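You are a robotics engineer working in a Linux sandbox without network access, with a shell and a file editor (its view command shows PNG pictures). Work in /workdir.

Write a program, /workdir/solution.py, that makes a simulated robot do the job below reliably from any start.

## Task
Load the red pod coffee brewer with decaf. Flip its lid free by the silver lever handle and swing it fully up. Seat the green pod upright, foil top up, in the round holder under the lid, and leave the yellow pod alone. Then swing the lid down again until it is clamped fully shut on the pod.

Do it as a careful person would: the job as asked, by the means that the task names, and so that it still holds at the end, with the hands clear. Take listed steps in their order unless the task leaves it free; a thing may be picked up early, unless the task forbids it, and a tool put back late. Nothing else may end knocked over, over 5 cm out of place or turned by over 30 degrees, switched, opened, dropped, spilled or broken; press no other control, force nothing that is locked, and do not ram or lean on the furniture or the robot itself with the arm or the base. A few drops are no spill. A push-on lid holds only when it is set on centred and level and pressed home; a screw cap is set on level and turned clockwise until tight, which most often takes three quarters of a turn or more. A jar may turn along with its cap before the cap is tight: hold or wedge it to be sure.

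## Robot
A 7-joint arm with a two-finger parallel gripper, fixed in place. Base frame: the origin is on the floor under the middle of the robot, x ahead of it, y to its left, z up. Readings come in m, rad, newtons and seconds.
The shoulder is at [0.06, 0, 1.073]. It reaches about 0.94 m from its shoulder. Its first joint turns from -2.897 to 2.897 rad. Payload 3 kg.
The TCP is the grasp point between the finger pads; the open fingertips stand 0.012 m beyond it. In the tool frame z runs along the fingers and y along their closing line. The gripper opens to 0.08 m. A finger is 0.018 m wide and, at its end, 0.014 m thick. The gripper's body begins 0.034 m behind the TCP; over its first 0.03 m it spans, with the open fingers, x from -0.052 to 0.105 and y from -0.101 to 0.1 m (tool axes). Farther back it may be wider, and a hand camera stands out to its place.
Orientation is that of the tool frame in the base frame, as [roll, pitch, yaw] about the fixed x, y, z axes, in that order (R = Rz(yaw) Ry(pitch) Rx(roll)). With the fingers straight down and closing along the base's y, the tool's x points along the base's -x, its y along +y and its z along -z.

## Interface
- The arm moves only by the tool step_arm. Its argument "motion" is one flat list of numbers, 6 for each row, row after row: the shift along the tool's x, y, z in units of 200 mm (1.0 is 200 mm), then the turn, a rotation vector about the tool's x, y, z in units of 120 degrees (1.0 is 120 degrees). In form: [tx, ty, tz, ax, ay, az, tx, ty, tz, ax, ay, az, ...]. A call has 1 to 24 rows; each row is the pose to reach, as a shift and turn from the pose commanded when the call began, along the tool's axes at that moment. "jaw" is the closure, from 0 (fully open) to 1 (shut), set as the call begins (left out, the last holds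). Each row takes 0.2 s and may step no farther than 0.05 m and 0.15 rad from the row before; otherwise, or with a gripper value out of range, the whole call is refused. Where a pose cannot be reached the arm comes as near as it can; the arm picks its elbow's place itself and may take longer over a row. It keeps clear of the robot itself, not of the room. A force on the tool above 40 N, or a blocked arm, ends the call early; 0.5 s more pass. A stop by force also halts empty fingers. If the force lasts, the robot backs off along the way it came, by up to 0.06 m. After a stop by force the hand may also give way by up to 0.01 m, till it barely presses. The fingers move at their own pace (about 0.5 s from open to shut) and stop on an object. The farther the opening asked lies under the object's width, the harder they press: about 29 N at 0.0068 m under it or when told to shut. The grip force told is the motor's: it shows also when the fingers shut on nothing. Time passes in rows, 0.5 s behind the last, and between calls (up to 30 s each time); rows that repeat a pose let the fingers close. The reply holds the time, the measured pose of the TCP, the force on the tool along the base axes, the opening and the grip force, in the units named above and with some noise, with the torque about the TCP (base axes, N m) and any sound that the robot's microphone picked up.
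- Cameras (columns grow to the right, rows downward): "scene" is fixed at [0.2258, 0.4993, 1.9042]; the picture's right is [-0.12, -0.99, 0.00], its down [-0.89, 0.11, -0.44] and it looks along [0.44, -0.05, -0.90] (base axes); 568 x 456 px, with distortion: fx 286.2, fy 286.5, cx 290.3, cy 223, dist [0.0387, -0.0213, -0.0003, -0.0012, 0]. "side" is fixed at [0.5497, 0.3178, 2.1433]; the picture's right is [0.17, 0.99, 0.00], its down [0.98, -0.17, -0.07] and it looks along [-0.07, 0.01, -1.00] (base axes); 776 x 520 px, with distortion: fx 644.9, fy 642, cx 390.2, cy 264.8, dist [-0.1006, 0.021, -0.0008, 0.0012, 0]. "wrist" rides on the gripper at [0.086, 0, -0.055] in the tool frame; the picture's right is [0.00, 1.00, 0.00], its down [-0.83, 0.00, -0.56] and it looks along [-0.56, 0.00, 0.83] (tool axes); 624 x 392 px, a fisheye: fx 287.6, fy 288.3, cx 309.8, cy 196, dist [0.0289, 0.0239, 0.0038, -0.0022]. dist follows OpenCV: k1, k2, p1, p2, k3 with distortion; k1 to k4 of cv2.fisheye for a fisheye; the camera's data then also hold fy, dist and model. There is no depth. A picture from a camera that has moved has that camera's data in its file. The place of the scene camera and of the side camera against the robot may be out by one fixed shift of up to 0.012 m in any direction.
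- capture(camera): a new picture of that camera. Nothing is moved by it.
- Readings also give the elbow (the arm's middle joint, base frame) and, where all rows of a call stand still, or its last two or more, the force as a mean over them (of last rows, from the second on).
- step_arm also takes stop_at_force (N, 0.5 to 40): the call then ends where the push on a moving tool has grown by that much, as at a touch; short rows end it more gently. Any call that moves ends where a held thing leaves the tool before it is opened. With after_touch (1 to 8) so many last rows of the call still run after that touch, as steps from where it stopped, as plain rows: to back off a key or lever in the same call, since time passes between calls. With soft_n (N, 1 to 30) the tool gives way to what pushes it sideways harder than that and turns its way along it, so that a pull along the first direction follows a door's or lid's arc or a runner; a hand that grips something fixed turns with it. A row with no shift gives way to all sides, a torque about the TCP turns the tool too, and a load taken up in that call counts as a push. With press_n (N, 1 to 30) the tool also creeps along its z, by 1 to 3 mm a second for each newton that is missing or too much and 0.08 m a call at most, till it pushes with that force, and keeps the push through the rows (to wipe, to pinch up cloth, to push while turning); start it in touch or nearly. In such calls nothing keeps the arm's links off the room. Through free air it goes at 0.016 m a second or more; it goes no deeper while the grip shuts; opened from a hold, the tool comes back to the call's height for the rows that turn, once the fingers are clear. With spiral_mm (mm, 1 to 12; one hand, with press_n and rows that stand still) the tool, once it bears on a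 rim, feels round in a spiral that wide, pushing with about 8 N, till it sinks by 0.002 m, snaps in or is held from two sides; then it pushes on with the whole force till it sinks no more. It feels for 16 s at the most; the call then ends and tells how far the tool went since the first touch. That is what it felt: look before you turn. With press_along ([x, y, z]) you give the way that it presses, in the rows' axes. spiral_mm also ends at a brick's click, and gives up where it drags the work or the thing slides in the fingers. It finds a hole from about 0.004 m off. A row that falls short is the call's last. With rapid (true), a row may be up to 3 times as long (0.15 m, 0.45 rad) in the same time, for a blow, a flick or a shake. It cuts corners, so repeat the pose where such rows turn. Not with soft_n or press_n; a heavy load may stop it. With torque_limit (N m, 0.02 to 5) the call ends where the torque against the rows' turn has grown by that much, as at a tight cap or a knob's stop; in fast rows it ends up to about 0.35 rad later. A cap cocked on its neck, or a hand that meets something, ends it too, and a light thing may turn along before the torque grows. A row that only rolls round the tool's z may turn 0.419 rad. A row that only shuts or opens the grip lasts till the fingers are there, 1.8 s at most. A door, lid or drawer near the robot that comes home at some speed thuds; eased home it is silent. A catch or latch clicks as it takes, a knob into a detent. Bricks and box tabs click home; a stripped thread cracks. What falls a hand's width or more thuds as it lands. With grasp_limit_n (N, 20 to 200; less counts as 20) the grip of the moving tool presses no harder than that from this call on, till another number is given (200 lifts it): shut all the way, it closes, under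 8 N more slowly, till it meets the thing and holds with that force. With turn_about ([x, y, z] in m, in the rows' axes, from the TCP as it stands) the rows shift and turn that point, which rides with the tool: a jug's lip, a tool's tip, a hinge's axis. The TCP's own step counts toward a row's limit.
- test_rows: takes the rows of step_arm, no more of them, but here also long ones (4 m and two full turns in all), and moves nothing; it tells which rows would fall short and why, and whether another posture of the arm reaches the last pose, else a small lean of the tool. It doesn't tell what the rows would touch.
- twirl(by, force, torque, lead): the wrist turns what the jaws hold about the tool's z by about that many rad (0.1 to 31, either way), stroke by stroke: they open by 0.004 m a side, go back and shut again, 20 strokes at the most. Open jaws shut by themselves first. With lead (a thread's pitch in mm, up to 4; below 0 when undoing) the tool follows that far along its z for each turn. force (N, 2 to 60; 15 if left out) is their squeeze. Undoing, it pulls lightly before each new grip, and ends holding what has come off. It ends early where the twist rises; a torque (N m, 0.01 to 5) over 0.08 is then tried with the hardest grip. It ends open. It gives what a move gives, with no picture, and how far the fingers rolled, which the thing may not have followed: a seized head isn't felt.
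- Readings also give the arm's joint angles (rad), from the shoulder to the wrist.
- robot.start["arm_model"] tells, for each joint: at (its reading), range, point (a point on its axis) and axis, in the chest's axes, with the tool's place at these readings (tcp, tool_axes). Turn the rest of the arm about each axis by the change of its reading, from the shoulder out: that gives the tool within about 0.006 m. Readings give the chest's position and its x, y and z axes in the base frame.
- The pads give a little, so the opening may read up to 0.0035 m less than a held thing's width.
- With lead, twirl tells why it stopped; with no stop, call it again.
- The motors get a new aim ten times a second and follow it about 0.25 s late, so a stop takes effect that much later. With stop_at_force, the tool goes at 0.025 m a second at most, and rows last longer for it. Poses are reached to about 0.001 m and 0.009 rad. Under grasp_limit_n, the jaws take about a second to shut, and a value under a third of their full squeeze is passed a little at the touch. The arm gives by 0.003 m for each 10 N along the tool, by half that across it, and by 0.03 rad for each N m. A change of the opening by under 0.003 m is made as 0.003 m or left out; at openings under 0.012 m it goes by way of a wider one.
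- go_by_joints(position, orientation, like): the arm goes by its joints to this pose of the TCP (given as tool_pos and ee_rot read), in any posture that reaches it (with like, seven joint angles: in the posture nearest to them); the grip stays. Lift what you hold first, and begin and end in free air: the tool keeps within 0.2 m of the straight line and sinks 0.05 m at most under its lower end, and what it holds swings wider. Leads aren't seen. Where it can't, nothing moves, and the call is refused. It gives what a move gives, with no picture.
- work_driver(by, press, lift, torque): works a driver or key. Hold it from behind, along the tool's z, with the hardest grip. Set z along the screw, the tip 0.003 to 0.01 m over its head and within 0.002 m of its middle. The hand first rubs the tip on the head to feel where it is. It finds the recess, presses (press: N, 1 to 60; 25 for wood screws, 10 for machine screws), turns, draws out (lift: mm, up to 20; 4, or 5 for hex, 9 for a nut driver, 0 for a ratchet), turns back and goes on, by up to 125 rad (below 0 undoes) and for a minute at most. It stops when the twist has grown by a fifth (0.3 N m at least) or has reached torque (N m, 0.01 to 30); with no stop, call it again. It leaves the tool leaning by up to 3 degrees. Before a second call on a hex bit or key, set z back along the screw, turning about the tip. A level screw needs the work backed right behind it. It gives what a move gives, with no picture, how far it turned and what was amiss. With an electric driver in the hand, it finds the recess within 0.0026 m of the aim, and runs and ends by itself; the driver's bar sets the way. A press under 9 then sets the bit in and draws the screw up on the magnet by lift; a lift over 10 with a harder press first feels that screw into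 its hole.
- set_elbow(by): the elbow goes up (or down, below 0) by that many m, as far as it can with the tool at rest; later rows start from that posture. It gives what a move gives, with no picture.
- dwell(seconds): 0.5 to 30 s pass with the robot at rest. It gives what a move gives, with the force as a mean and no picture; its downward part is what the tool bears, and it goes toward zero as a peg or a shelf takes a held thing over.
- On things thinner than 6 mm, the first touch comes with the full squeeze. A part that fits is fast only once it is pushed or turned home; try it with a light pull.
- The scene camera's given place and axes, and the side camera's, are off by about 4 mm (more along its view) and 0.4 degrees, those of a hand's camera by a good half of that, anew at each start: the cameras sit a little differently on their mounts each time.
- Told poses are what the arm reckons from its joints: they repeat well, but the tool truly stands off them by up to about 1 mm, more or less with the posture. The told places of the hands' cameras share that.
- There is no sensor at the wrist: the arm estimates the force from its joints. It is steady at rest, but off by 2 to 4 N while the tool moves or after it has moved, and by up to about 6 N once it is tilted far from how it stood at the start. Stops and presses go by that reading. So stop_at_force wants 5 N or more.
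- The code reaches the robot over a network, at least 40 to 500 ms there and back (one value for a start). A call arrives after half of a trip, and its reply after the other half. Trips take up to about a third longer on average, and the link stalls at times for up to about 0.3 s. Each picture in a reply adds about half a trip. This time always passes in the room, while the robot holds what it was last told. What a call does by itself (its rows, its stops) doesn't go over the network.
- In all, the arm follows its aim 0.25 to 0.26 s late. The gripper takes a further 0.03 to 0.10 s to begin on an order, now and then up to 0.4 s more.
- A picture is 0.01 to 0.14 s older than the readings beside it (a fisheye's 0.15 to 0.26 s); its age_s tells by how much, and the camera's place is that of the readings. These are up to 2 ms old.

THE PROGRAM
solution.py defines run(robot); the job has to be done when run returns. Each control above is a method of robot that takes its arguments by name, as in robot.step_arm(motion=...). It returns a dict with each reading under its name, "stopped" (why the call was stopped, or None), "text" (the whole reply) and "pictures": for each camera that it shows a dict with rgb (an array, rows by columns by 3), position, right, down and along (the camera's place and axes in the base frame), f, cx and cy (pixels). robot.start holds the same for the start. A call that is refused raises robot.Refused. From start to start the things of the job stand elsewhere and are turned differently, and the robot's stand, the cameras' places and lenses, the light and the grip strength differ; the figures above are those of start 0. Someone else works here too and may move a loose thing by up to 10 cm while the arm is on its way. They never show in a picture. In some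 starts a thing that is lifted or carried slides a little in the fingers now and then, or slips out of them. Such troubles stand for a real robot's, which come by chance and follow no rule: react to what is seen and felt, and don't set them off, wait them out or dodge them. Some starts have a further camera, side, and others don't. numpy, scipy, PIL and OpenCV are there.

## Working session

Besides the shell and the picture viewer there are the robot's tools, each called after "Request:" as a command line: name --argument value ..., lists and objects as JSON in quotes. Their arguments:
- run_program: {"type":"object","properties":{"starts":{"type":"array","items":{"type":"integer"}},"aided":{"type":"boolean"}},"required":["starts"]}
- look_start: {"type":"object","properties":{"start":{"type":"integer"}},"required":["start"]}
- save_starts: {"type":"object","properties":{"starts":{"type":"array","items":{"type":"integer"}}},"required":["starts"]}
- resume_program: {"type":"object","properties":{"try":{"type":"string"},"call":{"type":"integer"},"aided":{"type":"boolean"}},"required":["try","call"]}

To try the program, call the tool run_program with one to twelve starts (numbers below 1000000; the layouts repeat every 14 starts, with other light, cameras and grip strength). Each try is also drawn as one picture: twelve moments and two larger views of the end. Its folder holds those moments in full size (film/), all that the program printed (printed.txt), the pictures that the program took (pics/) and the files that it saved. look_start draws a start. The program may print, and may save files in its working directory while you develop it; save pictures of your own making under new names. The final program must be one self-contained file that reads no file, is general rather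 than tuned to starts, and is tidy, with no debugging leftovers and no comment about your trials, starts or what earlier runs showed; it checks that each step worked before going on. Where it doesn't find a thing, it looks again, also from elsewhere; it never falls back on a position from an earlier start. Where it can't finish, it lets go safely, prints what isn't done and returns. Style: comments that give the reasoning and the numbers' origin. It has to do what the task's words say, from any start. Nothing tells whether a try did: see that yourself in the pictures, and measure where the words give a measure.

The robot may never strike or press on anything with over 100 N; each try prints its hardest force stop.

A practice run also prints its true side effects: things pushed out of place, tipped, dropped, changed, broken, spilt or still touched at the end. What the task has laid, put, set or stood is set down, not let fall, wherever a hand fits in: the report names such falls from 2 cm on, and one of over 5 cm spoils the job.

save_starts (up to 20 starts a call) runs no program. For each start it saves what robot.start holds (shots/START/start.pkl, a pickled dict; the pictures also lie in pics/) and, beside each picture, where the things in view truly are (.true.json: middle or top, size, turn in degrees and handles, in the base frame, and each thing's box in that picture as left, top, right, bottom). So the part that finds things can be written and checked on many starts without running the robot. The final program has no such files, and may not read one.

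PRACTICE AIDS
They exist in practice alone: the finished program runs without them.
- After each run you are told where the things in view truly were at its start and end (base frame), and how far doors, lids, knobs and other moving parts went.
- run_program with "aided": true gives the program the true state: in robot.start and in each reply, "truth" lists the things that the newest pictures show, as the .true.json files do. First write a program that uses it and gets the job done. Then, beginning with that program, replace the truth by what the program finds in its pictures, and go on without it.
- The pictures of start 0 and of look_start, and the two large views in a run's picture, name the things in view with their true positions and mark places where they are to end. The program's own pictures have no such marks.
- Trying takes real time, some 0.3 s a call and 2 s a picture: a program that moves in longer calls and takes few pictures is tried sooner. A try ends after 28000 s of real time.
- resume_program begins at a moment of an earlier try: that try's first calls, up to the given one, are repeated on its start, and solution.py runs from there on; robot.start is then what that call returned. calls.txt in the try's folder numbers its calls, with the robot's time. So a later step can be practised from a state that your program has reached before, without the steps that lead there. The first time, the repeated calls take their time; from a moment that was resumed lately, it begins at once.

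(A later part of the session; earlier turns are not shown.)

View /tmp/m_scene.png

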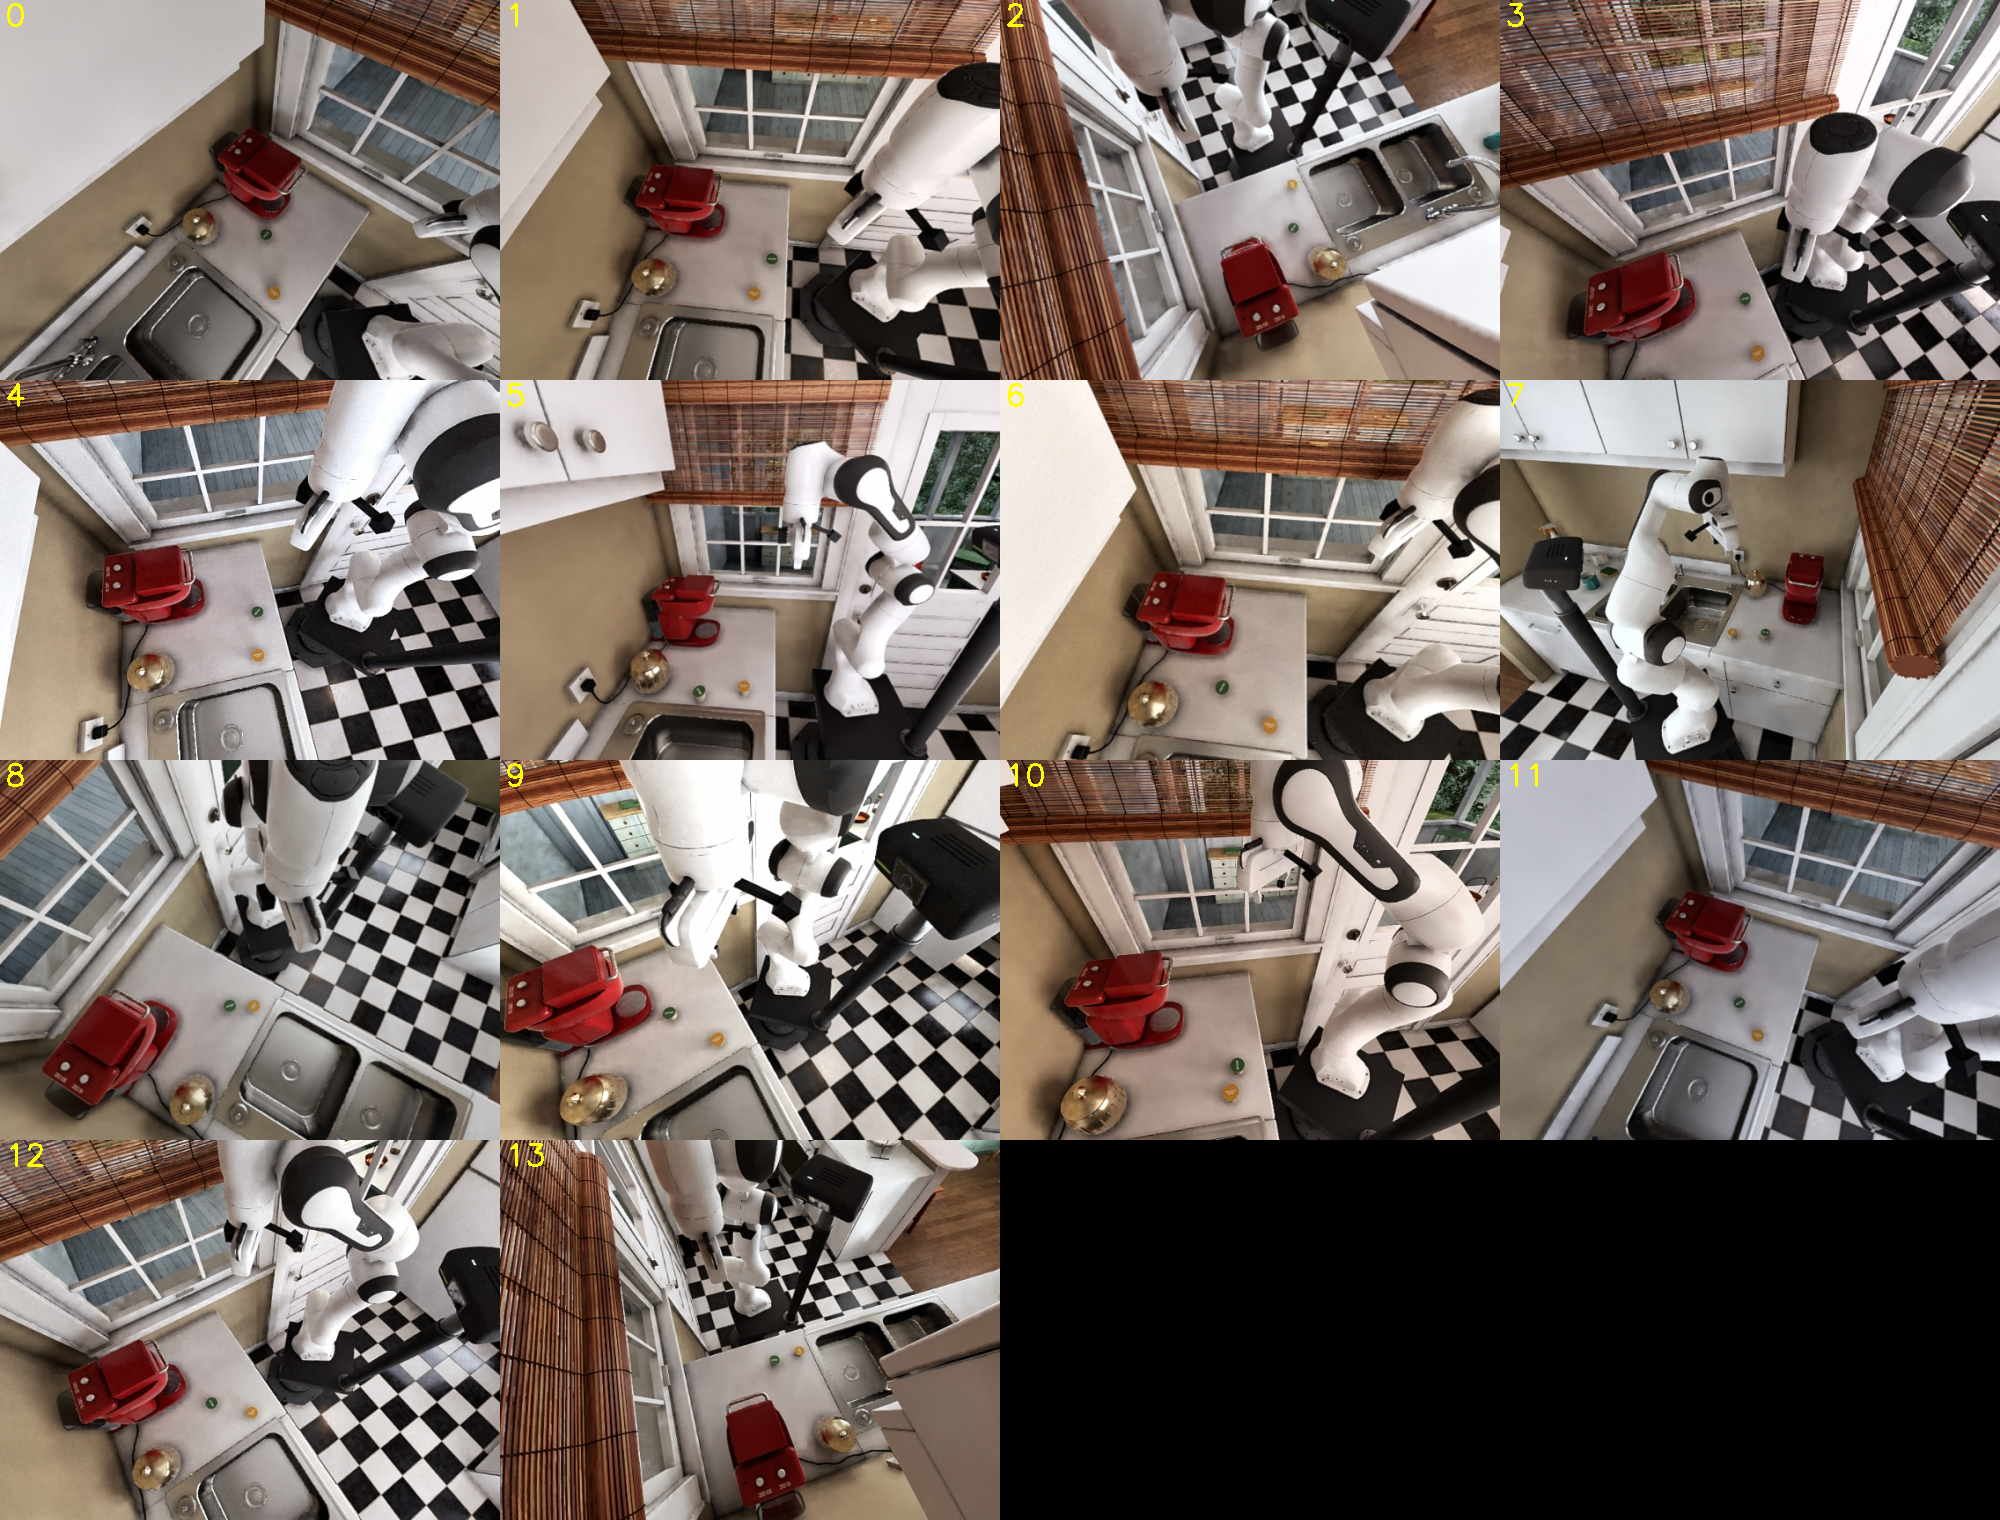

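View /tmp/m_side.png

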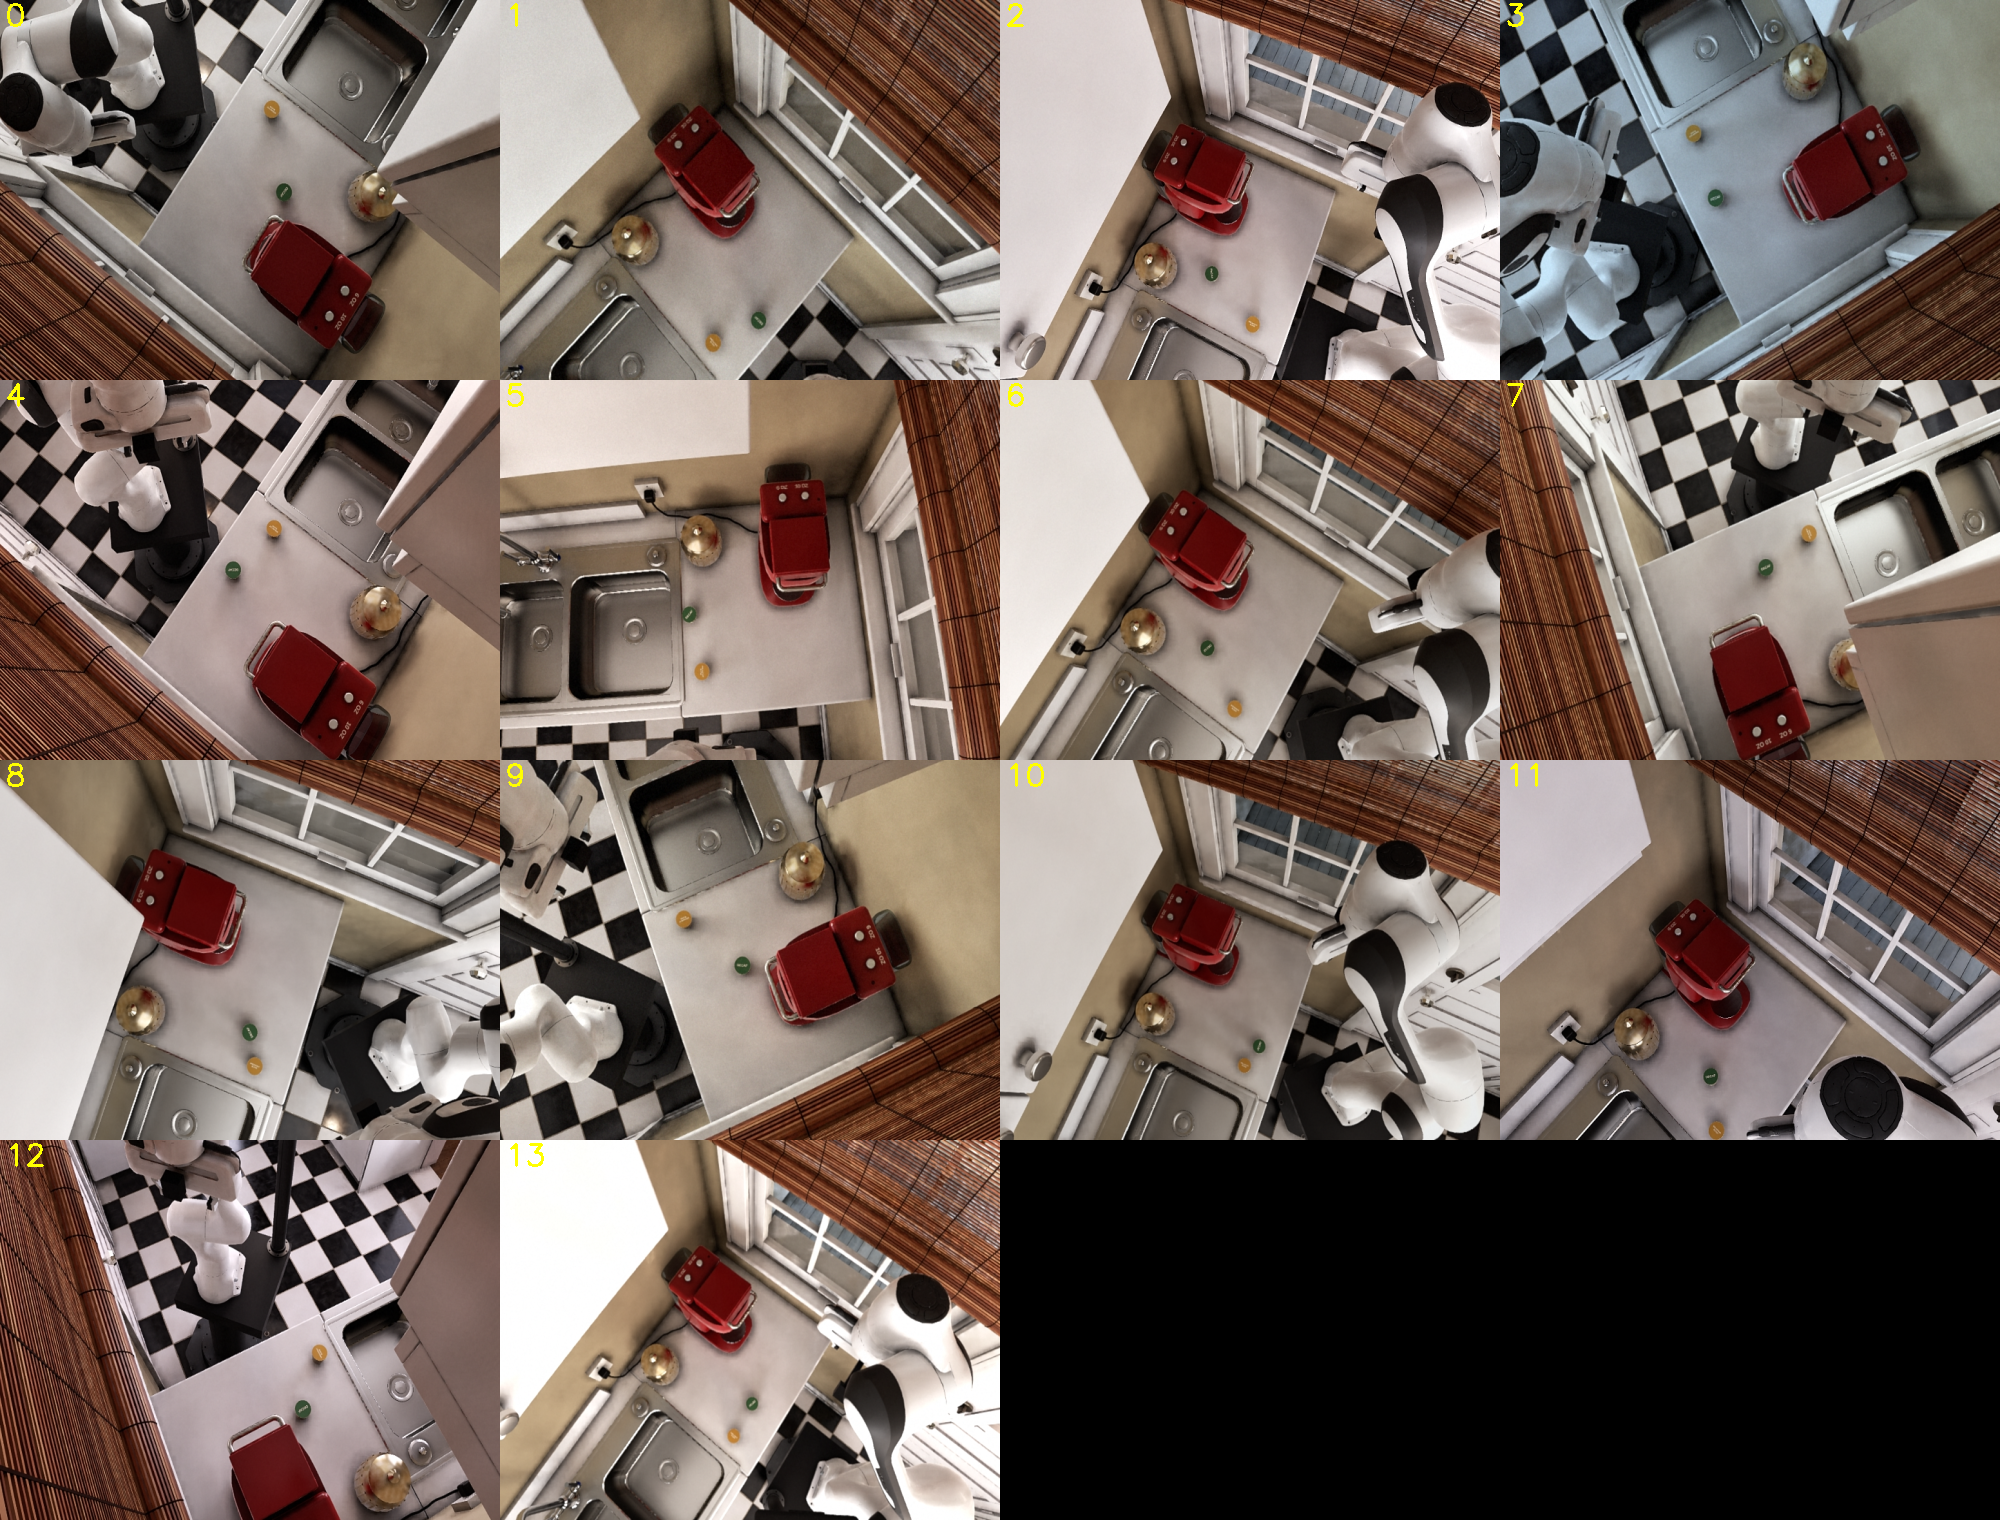

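View /tmp/m_wrist.png

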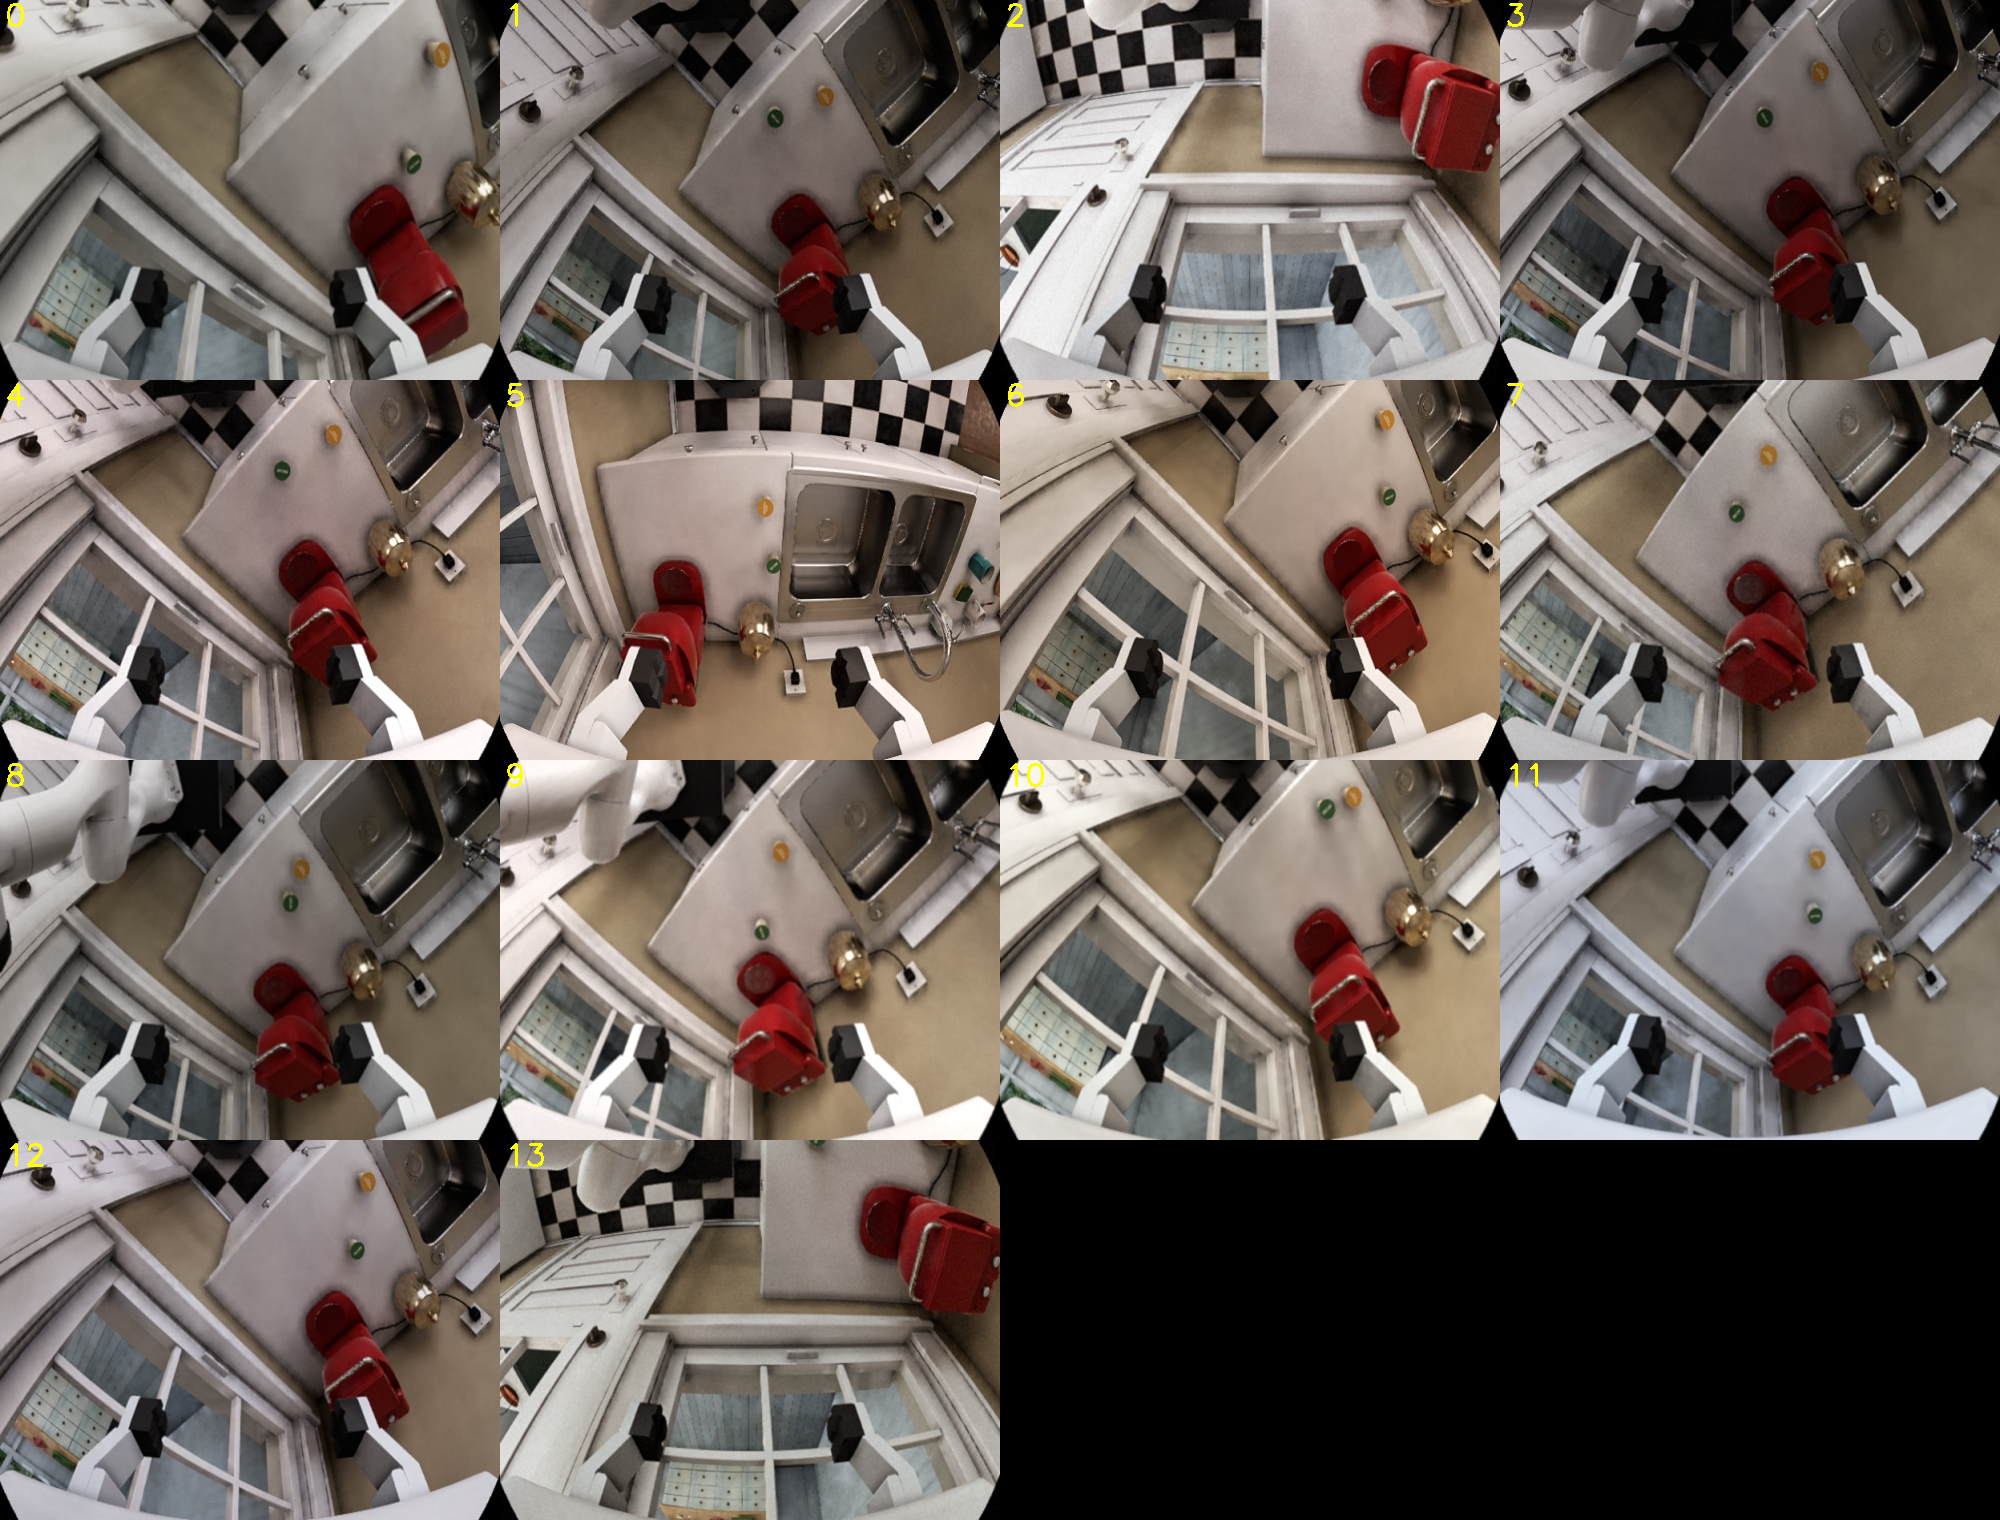

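```bash
cd /workdir; python3 -c "
import json,numpy as np,cv2
ims=[]
for s,c in [(4,'side'),(7,'side'),(9,'side'),(12,'side'),(9,'scene'),(10,'scene'),(5,'scene'),(2,'wrist'),(13,'wrist'),(11,'side'),(5,'side'),(4,'scene')]:
    im=cv2.imread(f'shots/{s}/pics/000_{c}.png')
    t=json.load(open(f'shots/{s}/pics/000_{c}.true.json'))
    b=t['things'][0]['box']; cx=(b[0]+b[2])/2; cy=(b[1]+b[3])/2; r=max(b[2]-b[0],b[3]-b[1])*0.9
    k=480/(2*r)
    M=np.array([[k,0,240-k*cx],[0,k,240-k*cy]])
    o=cv2.warpAffine(im,M,(480,480),flags=cv2.INTER_CUBIC)
    o=(255*(o/255.)**0.7).astype(np.uint8)
    ims.append(o)
cv2.imwrite('/tmp/z.png',np.vstack([np.hstack(ims[i*4:i*4+4]) for i in range(3)]))
"
```

```text
(no output)
```

View /tmp/z.png

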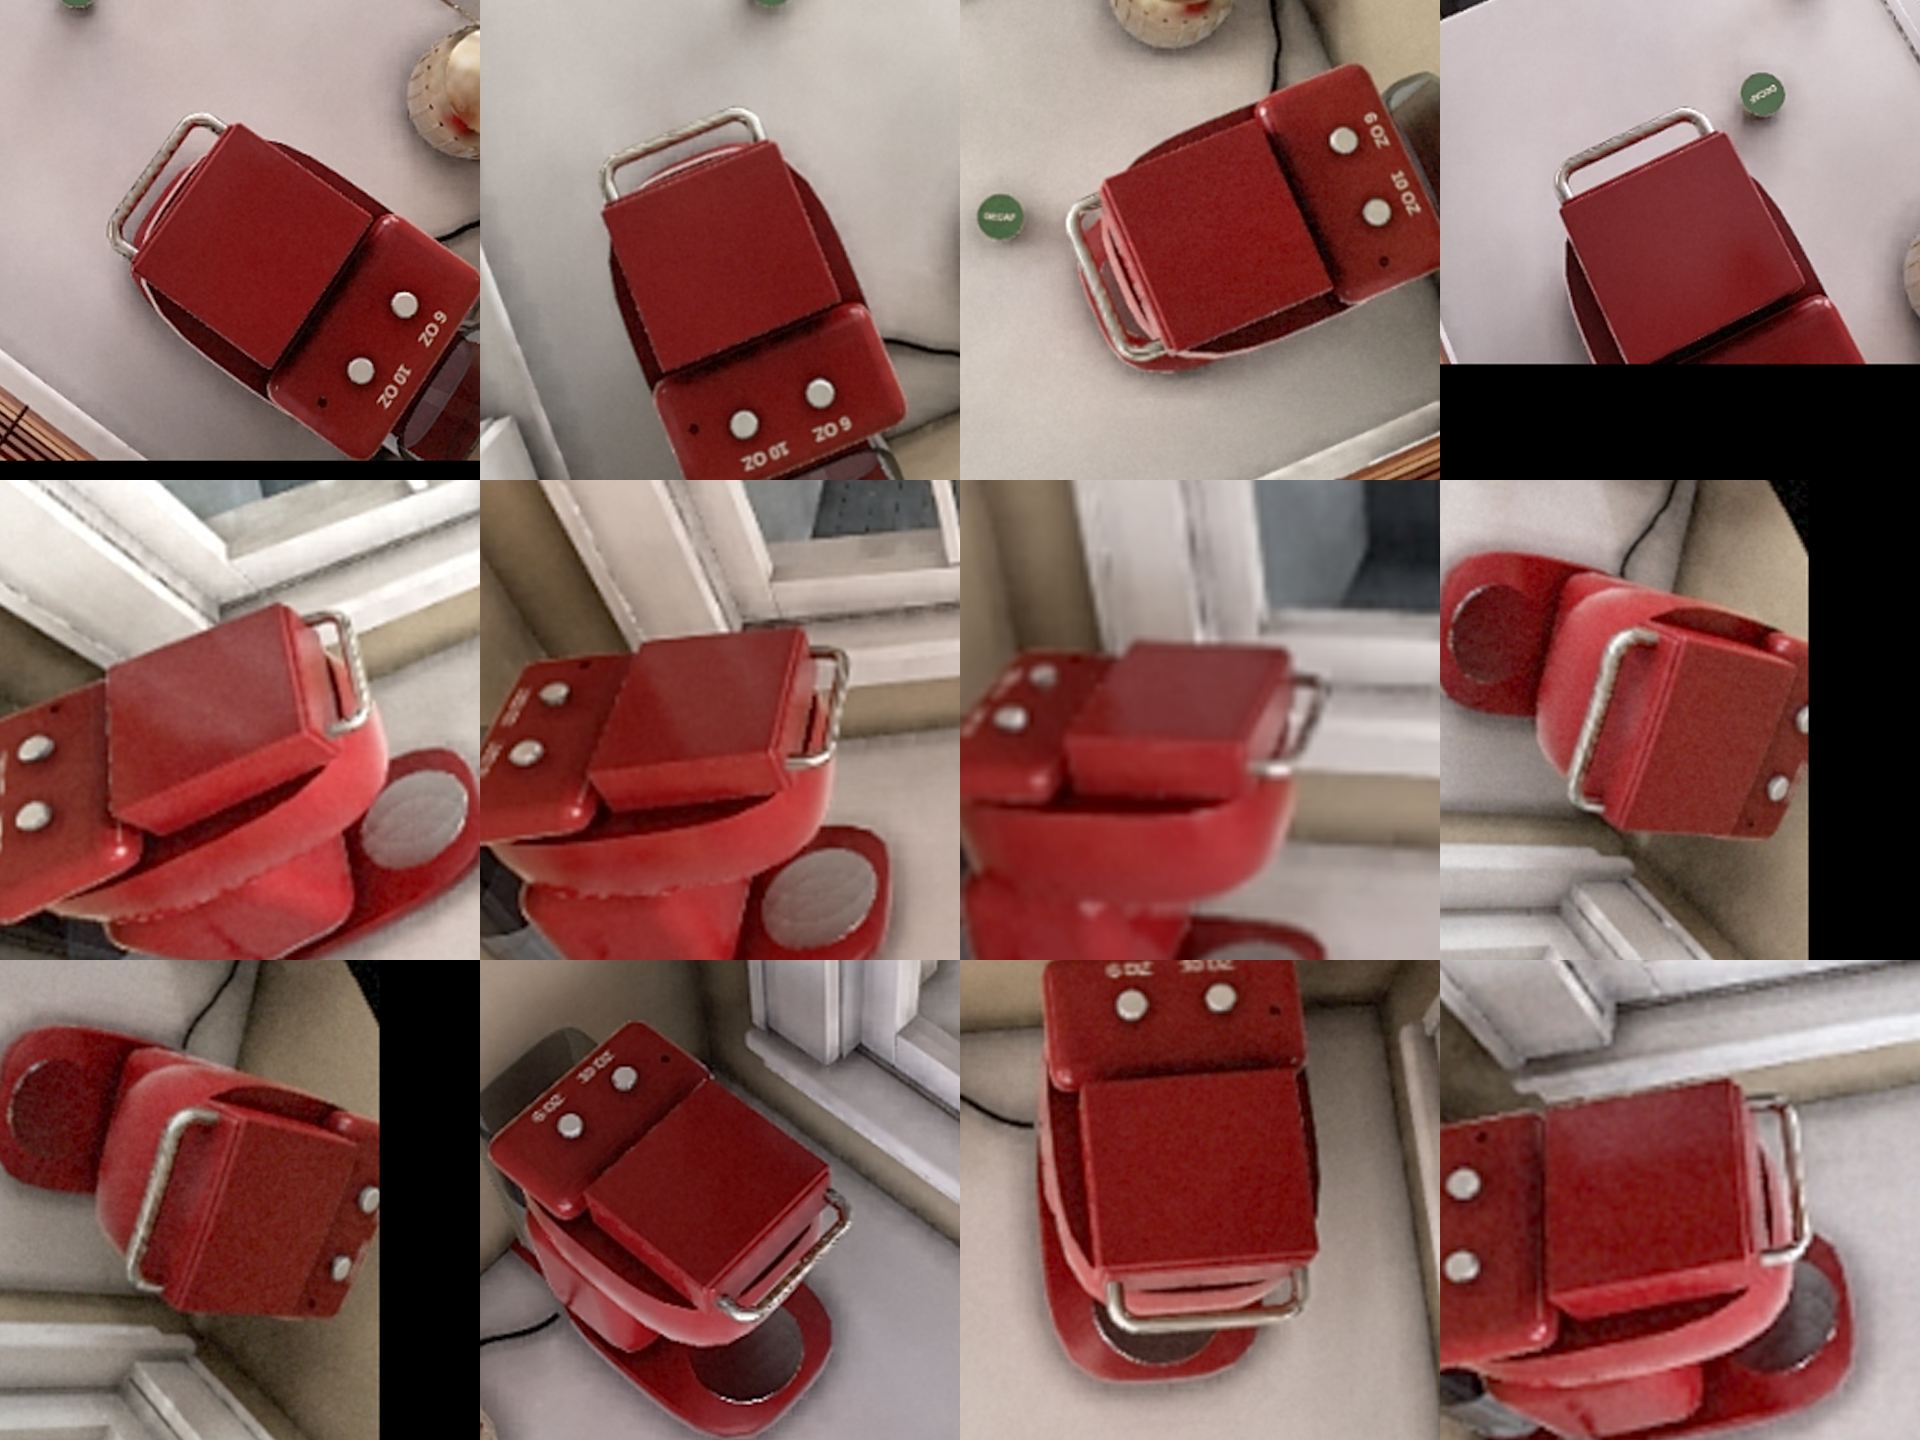

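Request:
save_starts --starts '[14,15,16,17,18,19,20,21,22,23,24,25,26,27,28,29,30,31,32,33]'

```text
shots/14: start.pkl, pics/000_scene.true.json, pics/000_wrist.true.json, pics/000_side.true.json
shots/15: start.pkl, pics/000_scene.true.json, pics/000_wrist.true.json, pics/000_side.true.json
shots/16: start.pkl, pics/000_scene.true.json, pics/000_wrist.true.json, pics/000_side.true.json
shots/17: start.pkl, pics/000_scene.true.json, pics/000_wrist.true.json, pics/000_side.true.json
shots/18: start.pkl, pics/000_scene.true.json, pics/000_wrist.true.json, pics/000_side.true.json
shots/19: start.pkl, pics/000_scene.true.json, pics/000_wrist.true.json, pics/000_side.true.json
shots/20: start.pkl, pics/000_scene.true.json, pics/000_wrist.true.json, pics/000_side.true.json
shots/21: start.pkl, pics/000_scene.true.json, pics/000_wrist.true.json, pics/000_side.true.json
shots/22: start.pkl, pics/000_scene.true.json, pics/000_wrist.true.json, pics/000_side.true.json
shots/23: start.pkl, pics/000_scene.true.json, pics/000_wrist.true.json, pics/000_side.true.json
shots/24: start.pkl, pics/000_scene.true.json, pics/000_wrist.true.json, pics/000_side.true.json
shots/25: start.pkl, pics/000_scene.true.json, pics/000_wrist.true.json, pics/000_side.true.json
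shots/26: start.pkl, pics/000_scene.true.json, pics/000_wrist.true.json, pics/000_side.true.json
shots/27: start.pkl, pics/000_scene.true.json, pics/000_wrist.true.json, pics/000_side.true.json
shots/28: start.pkl, pics/000_scene.true.json, pics/000_wrist.true.json, pics/000_side.true.json
shots/29: start.pkl, pics/000_scene.true.json, pics/000_wrist.true.json, pics/000_side.true.json
shots/30: start.pkl, pics/000_scene.true.json, pics/000_wrist.true.json, pics/000_side.true.json
shots/31: start.pkl, pics/000_scene.true.json, pics/000_wrist.true.json, pics/000_side.true.json
shots/32: start.pkl, pics/000_scene.true.json, pics/000_wrist.true.json, pics/000_side.true.json
shots/33: start.pkl, pics/000_scene.true.json, pics/000_wrist.true.json, pics/000_side.true.json
```

```bash
mkdir -p /workdir/dev; cd /workdir; cat > dev/lib.py <<'EOF'
import numpy as np, cv2, json, pickle
from scipy.spatial.transform import Rotation as Rot
def project(cam, P):
    P=np.asarray(P,float); sh=P.shape[:-1]; P=P.reshape(-1,3)-np.asarray(cam['position'])
    x,y,z=P@np.asarray(cam['right']),P@np.asarray(cam['down']),P@np.asarray(cam['along'])
    k=np.asarray(cam.get('dist',[0]*5),float)
    if cam.get('model')=='fisheye':
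        r=np.hypot(x,y)+1e-12; t=np.arctan2(r,z); t2=t*t
        s=t*(1+t2*(k[0]+t2*(k[1]+t2*(k[2]+t2*k[3]))))/r
        a,b=x*s,y*s
    else:
        a,b=x/z,y/z; r2=a*a+b*b; g=1+r2*(k[0]+r2*(k[1]+r2*k[4]))
        a,b=a*g+2*k[2]*a*b+k[3]*(r2+2*a*a), b*g+k[2]*(r2+2*b*b)+2*k[3]*a*b
    return np.stack([cam['f']*a+cam['cx'],cam.get('fy',cam['f'])*b+cam['cy']],-1).reshape(sh+(2,))
def rays(cam,px):
    px=np.asarray(px,float); sh=px.shape[:-1]; px=px.reshape(-1,2)
    a=(px[:,0]-cam['cx'])/cam['f']; b=(px[:,1]-cam['cy'])/cam.get('fy',cam['f'])
    k=np.asarray(cam.get('dist',[0]*5),float)
    if cam.get('model')=='fisheye':
        r=np.hypot(a,b)+1e-12; t=r.copy()
        for _ in range(12):
            t2=t*t; t=r/(1+t2*(k[0]+t2*(k[1]+t2*(k[2]+t2*k[3]))))
        d=np.stack([np.sin(t)*a/r,np.sin(t)*b/r,np.cos(t)],-1)
    else:
        K=np.eye(3); u=cv2.undistortPoints(np.stack([a,b],-1).reshape(-1,1,2),K,k).reshape(-1,2)
        d=np.c_[u,np.ones(len(u))]; d/=np.linalg.norm(d,axis=1)[:,None]
    return (d@np.array([cam['right'],cam['down'],cam['along']])).reshape(sh+(3,))
def onz(cam,px,z):
    d=rays(cam,px); o=np.asarray(cam['position']); return o+d*((z-o[2])/d[...,2:3])
def tri(obs):
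    A=np.zeros((3,3)); b=np.zeros(3)
    for cam,px in obs:
        d=rays(cam,px); M=np.eye(3)-np.outer(d,d); A+=M; b+=M@np.asarray(cam['position'])
    return np.linalg.solve(A,b)
def loadcam(p):
    c=json.load(open(p+'.json')); c['rgb']=cv2.imread(p+'.png')[...,::-1].copy(); return c
def start(s): return pickle.load(open(f'/workdir/shots/{s}/start.pkl','rb'))
def truth(s):
    out={}
    import os
    for c in ('scene','side','wrist'):
        f=f'/workdir/shots/{s}/pics/000_{c}.true.json'
        if os.path.exists(f):
            for t in json.load(open(f))['things']: out.setdefault(t['name'],t)
    return out
def bframe(lid):
    p=np.array(lid['pivot']); h=np.array(lid['handles'][0]); u=p-h; u[2]=0
    yaw=np.round(np.arctan2(u[1],u[0])/np.radians(5))*np.radians(5)
    R=Rot.from_euler('z',yaw).as_matrix(); o=p-R[:,0]*0.074; o[2]=0
    return o,R
EOF
python3 -c "
import sys; sys.path.insert(0,'dev')
from lib import *
np.set_printoptions(precision=3,suppress=True)
for s in range(34):
    d=start(s); t=truth(s); o,R=bframe(t['brewer lid'])
    L=lambda p:(np.array(p)-o)@R
    print(s,'yaw',np.degrees(np.arctan2(R[1,0],R[0,0])).round(),'sh',L([.06,0,1.073]),'tcp',L(d['tool_pos']),'pod',L(t['decaf pod']['centre']) if 'decaf pod' in t else None, t['brewer lid']['pivot'], d['pictures']['wrist']['f'],d['pictures']['wrist']['rgb'].shape,d['pictures']['scene']['rgb'].shape)
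"
```

```text
0 yaw 45.0 sh [-0.673  0.132  1.073] tcp [-0.462 -0.051  1.306] pod [-0.083  0.139  0.92 ] [0.682, 0.435, 1.226] 287.6 (392, 624, 3) (456, 568, 3)
1 yaw 45.0 sh [-0.724  0.182  1.073] tcp [-0.432  0.195  1.491] pod [-0.292  0.158  0.92 ] [0.753, 0.435, 1.226] 287.6 (392, 624, 3) (456, 568, 3)
2 yaw 90.0 sh [-0.616  0.215  1.073] tcp [-0.4    0.018  1.491] pod [-0.049  0.216  0.92 ] [0.275, 0.69, 1.226] 287.6 (392, 624, 3) (456, 568, 3)
3 yaw 45.0 sh [-0.673  0.083  1.073] tcp [-0.384  0.172  1.492] pod [-0.258  0.113  0.92 ] [0.647, 0.47, 1.226] 287.6 (392, 624, 3) (456, 568, 3)
4 yaw 45.0 sh [-0.673  0.132  1.073] tcp [-0.386  0.109  1.513] pod [-0.268  0.131  0.92 ] [0.682, 0.435, 1.226] 287.6 (392, 624, 3) (456, 568, 3)
5 yaw 0.0 sh [-0.656  0.175  1.073] tcp [-0.388  0.246  1.491] pod [-0.075  0.327  0.92 ] [0.79, -0.175, 1.226] 287.6 (392, 624, 3) (456, 568, 3)
6 yaw 45.0 sh [-0.673  0.132  1.073] tcp [-0.448 -0.029  1.491] pod [-0.069  0.201  0.92 ] [0.682, 0.435, 1.226] 287.6 (392, 624, 3) (456, 568, 3)
7 yaw 45.0 sh [-0.574  0.332  1.073] tcp [-0.295  0.277  1.491] pod [-0.2    0.138  0.92 ] [0.753, 0.223, 1.226] 287.6 (392, 624, 3) (456, 568, 3)
8 yaw 45.0 sh [-0.673  0.083  1.073] tcp [-0.412  0.267  1.492] pod [-0.192  0.218  0.92 ] [0.647, 0.47, 1.226] 287.6 (392, 624, 3) (456, 568, 3)
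9 yaw 45.0 sh [-0.624  0.132  1.073] tcp [-0.346  0.277  1.491] pod [-0.122  0.117  0.92 ] [0.647, 0.4, 1.226] 287.6 (392, 624, 3) (456, 568, 3)
10 yaw 45.0 sh [-0.623  0.182  1.073] tcp [-0.382  0.045  1.492] pod [-0.262  0.218  0.92 ] [0.682, 0.364, 1.226] 287.6 (392, 624, 3) (456, 568, 3)
11 yaw 45.0 sh [-0.724  0.133  1.073] tcp [-0.433  0.218  1.492] pod [-0.125  0.202  0.92 ] [0.718, 0.47, 1.226] 287.6 (392, 624, 3) (456, 568, 3)
12 yaw 45.0 sh [-0.673  0.132  1.073] tcp [-0.416  0.024  1.491] pod [-0.122  0.176  0.92 ] [0.682, 0.435, 1.226] 287.6 (392, 624, 3) (456, 568, 3)
13 yaw 90.0 sh [-0.666  0.165  1.073] tcp [-0.397  0.024  1.492] pod [-0.229  0.17   0.92 ] [0.225, 0.74, 1.226] 287.6 (392, 624, 3) (456, 568, 3)
14 yaw 45.0 sh [-0.673  0.132  1.073] tcp [-0.382  0.136  1.491] pod [-0.083  0.139  0.92 ] [0.682, 0.435, 1.226] 287.6 (392, 624, 3) (456, 568, 3)
15 yaw 45.0 sh [-0.724  0.182  1.073] tcp [-0.437  0.292  1.492] pod [-0.292  0.158  0.92 ] [0.753, 0.435, 1.226] 287.6 (392, 624, 3) (456, 568, 3)
16 yaw 90.0 sh [-0.616  0.215  1.073] tcp [-0.28   0.289  1.491] pod [-0.049  0.216  0.92 ] [0.275, 0.69, 1.226] 287.6 (392, 624, 3) (456, 568, 3)
17 yaw 45.0 sh [-0.673  0.083  1.073] tcp [-0.383  0.173  1.492] pod [-0.258  0.113  0.92 ] [0.647, 0.47, 1.226] 287.6 (392, 624, 3) (456, 568, 3)
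18 yaw 45.0 sh [-0.673  0.132  1.073] tcp [-0.383  0.128  1.491] pod [-0.268  0.131  0.92 ] [0.682, 0.435, 1.226] 287.6 (392, 624, 3) (456, 568, 3)
19 yaw 0.0 sh [-0.656  0.175  1.073] tcp [-0.465 -0.049  1.49 ] pod [-0.075  0.327  0.92 ] [0.79, -0.175, 1.226] 287.6 (392, 624, 3) (456, 568, 3)
20 yaw 45.0 sh [-0.673  0.132  1.073] tcp [-0.426  0.345  1.492] pod [-0.069  0.201  0.92 ] [0.682, 0.435, 1.226] 287.6 (392, 624, 3) (456, 568, 3)
21 yaw 45.0 sh [-0.574  0.332  1.073] tcp [-0.362  0.155  1.491] pod [-0.2    0.138  0.92 ] [0.753, 0.223, 1.226] 287.6 (392, 624, 3) (456, 568, 3)
22 yaw 45.0 sh [-0.673  0.083  1.073] tcp [-0.432  0.305  1.513] pod [-0.192  0.218  0.92 ] [0.647, 0.47, 1.226] 287.6 (392, 624, 3) (456, 568, 3)
23 yaw 45.0 sh [-0.624  0.132  1.073] tcp [-0.36   0.039  1.491] pod [-0.122  0.117  0.92 ] [0.647, 0.4, 1.226] 287.6 (392, 624, 3) (456, 568, 3)
24 yaw 45.0 sh [-0.623  0.182  1.073] tcp [-0.399  0.02   1.491] pod [-0.262  0.218  0.92 ] [0.682, 0.364, 1.226] 287.6 (392, 624, 3) (456, 568, 3)
25 yaw 45.0 sh [-0.724  0.133  1.073] tcp [-0.435  0.121  1.491] pod [-0.125  0.202  0.92 ] [0.718, 0.47, 1.226] 287.6 (392, 624, 3) (456, 568, 3)
26 yaw 45.0 sh [-0.673  0.132  1.073] tcp [-0.42   0.014  1.491] pod [-0.122  0.176  0.92 ] [0.682, 0.435, 1.226] 287.6 (392, 624, 3) (456, 568, 3)
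27 yaw 90.0 sh [-0.666  0.165  1.073] tcp [-0.331  0.256  1.491] pod [-0.229  0.17   0.92 ] [0.225, 0.74, 1.226] 287.6 (392, 624, 3) (456, 568, 3)
28 yaw 45.0 sh [-0.673  0.132  1.073] tcp [-0.462 -0.051  1.306] pod [-0.083  0.139  0.92 ] [0.682, 0.435, 1.226] 287.6 (392, 624, 3) (456, 568, 3)
29 yaw 45.0 sh [-0.724  0.182  1.073] tcp [-0.488  0.035  1.491] pod [-0.292  0.158  0.92 ] [0.753, 0.435, 1.226] 287.6 (392, 624, 3) (456, 568, 3)
30 yaw 90.0 sh [-0.616  0.215  1.073] tcp [-0.314  0.13   1.491] pod [-0.049  0.216  0.92 ] [0.275, 0.69, 1.226] 287.6 (392, 624, 3) (456, 568, 3)
31 yaw 45.0 sh [-0.673  0.083  1.073] tcp [-0.418  0.281  1.492] pod [-0.258  0.113  0.92 ] [0.647, 0.47, 1.226] 287.6 (392, 624, 3) (456, 568, 3)
32 yaw 45.0 sh [-0.673  0.132  1.073] tcp [-0.415  0.325  1.491] pod [-0.268  0.131  0.92 ] [0.682, 0.435, 1.226] 287.6 (392, 624, 3) (456, 568, 3)
33 yaw 0.0 sh [-0.656  0.175  1.073] tcp [-0.446 -0.025  1.491] pod [-0.075  0.327  0.92 ] [0.79, -0.175, 1.226] 287.6 (392, 624, 3) (456, 568, 3)
```

```bash
cd /workdir; cat > dev/base.py <<'EOF'
import numpy as np, cv2, json
from scipy.spatial.transform import Rotation as Rot
np.set_printoptions(precision=4,suppress=True,linewidth=200)
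def pose(r): return np.array(r['tool_pos'],float), Rot.from_euler('xyz',r['ee_rot']).as_matrix()
def bframe(lid):
    p=np.array(lid['pivot']); h=np.array(lid['handles'][0]); u=p-h; u[2]=0
    yaw=np.round(np.arctan2(u[1],u[0])/np.radians(5))*np.radians(5)
    R=Rot.from_euler('z',yaw).as_matrix(); o=p-R[:,0]*0.074; o[2]=0
    return o,R
DOWN=np.array([[-1.,0,0],[0,1,0],[0,0,-1]])
def att(yaw,tilt,roll=0):
    """degrees; tilt from straight down towards the heading"""
    return Rot.from_euler('ZY',[yaw,-tilt],degrees=True).as_matrix()@DOWN@Rot.from_euler('z',roll,degrees=True).as_matrix()
class Arm:
    def __init__(s,robot,B=None):
        s.robot=robot; s.r=robot.start; s.o,s.B=B if B else (np.zeros(3),np.eye(3))
    def now(s):
        p,R=pose(s.r); return (p-s.o)@s.B, s.B.T@R
    def log(s,tag=''):
        p,R=s.now(); r=s.r
        print(tag,'t=%.1f'%r['t'],'p',p,'z',R[:,2].round(2),'F',(np.array(r['force'])@s.B).round(1),'w',r['gripper_width'],r['finger_force'],'q',np.round(r['joint angles'],2),'elb',((np.array(r['elbow'])-s.o)@s.B).round(2),'|',r['stopped'],'|',[l for l in r['text'].split('\n') if l.split(':')[0] not in ('t','tool_pos','ee_rot','force','ft_torque','gripper_width','finger_force','joint angles','elbow','chest position','chest axes')], list(r.get('pictures',{})))
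    def go(s,way,step=0.04,turn=0.13,hold=0,tag='',**kw):
        p,R=s.now(); pts=[]
        for q,Q in way:
            q=np.array(q,float); Q=R if Q is None else Q
            w=Rot.from_matrix(R.T@Q).as_rotvec()
            n=max(1,int(np.ceil(max(np.linalg.norm(q-p)/step,np.linalg.norm(w)/turn))))
            for i in range(1,n+1): pts.append((p+(q-p)*i/n,R@Rot.from_rotvec(w*i/n).as_matrix()))
            p,R=q,Q
        pts+=[pts[-1]]*hold
        while pts:
            p,R=s.now(); rows=[]
            for q,Q in pts[:24]:
                w=Rot.from_matrix(R.T@Q).as_rotvec()
                if np.linalg.norm(w)>2.0 and rows: break
                rows.append(np.r_[(q-p)@R/0.2,w/np.radians(120)])
            pts=pts[len(rows):]
            s.r=s.robot.step_arm(motion=[float(x) for x in np.ravel(rows)],**kw); s.log(tag)
            if s.r['stopped']: return False
        return True
    def jaw(s,w,n=4,**kw):
        s.r=s.robot.step_arm(motion=[0.]*6*n,jaw=float(np.clip(1-w/0.08,0,1)),**kw); s.log('jaw')
    def look(s,c='wrist'):
        r=s.robot.capture(camera=c); 
        for t in r.get('truth',[]):
            if t['name']=='brewer lid': print('   lid',t['now'],((np.array(t['handles'][0])-s.o)@s.B))
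            if t['name']=='decaf pod': print('   pod',((np.array(t['centre'])-s.o)@s.B),t['tilt'])
        return r['pictures'][c]
def lid_of(r): return [t for t in r['truth'] if t['name']=='brewer lid'][0]
EOF
cat > dev/e1.py <<'EOF'
def run(robot):
    print(robot.start.keys()); print(robot.start['truth'])
    a=Arm(robot,bframe(lid_of(robot.start)))
    a.log('start')
    a.go([((-0.25,0.1,1.45),att(0,0))]); a.look()
    a.go([((-0.12,0.05,1.40),att(0,10))]); a.look()
    a.go([((-0.06,0.0,1.33),att(0,20))]); a.look()
    a.go([((-0.14,0.0,1.28),att(0,20))]); a.look()
    a.go([((-0.16,0.0,1.22),att(0,45))]); a.look()
    a.go([((-0.16,0.0,1.22),att(0,45,-90))]); a.look()
    a.go([((-0.15,0.0,1.20),att(0,90,-90))]); a.look(); a.look('scene'); a.look('side')
    a.go([((-0.11,0.0,1.20),att(0,90,-90))]); a.look()
    a.go([((-0.15,0.0,1.20),att(0,90,-90))]); 
    a.go([((-0.15,0.0,1.22),att(0,90,-180))]); a.look()
    print(a.r['text'])
EOF
cat dev/base.py dev/e1.py > solution.py
```

```text
(no output)
```

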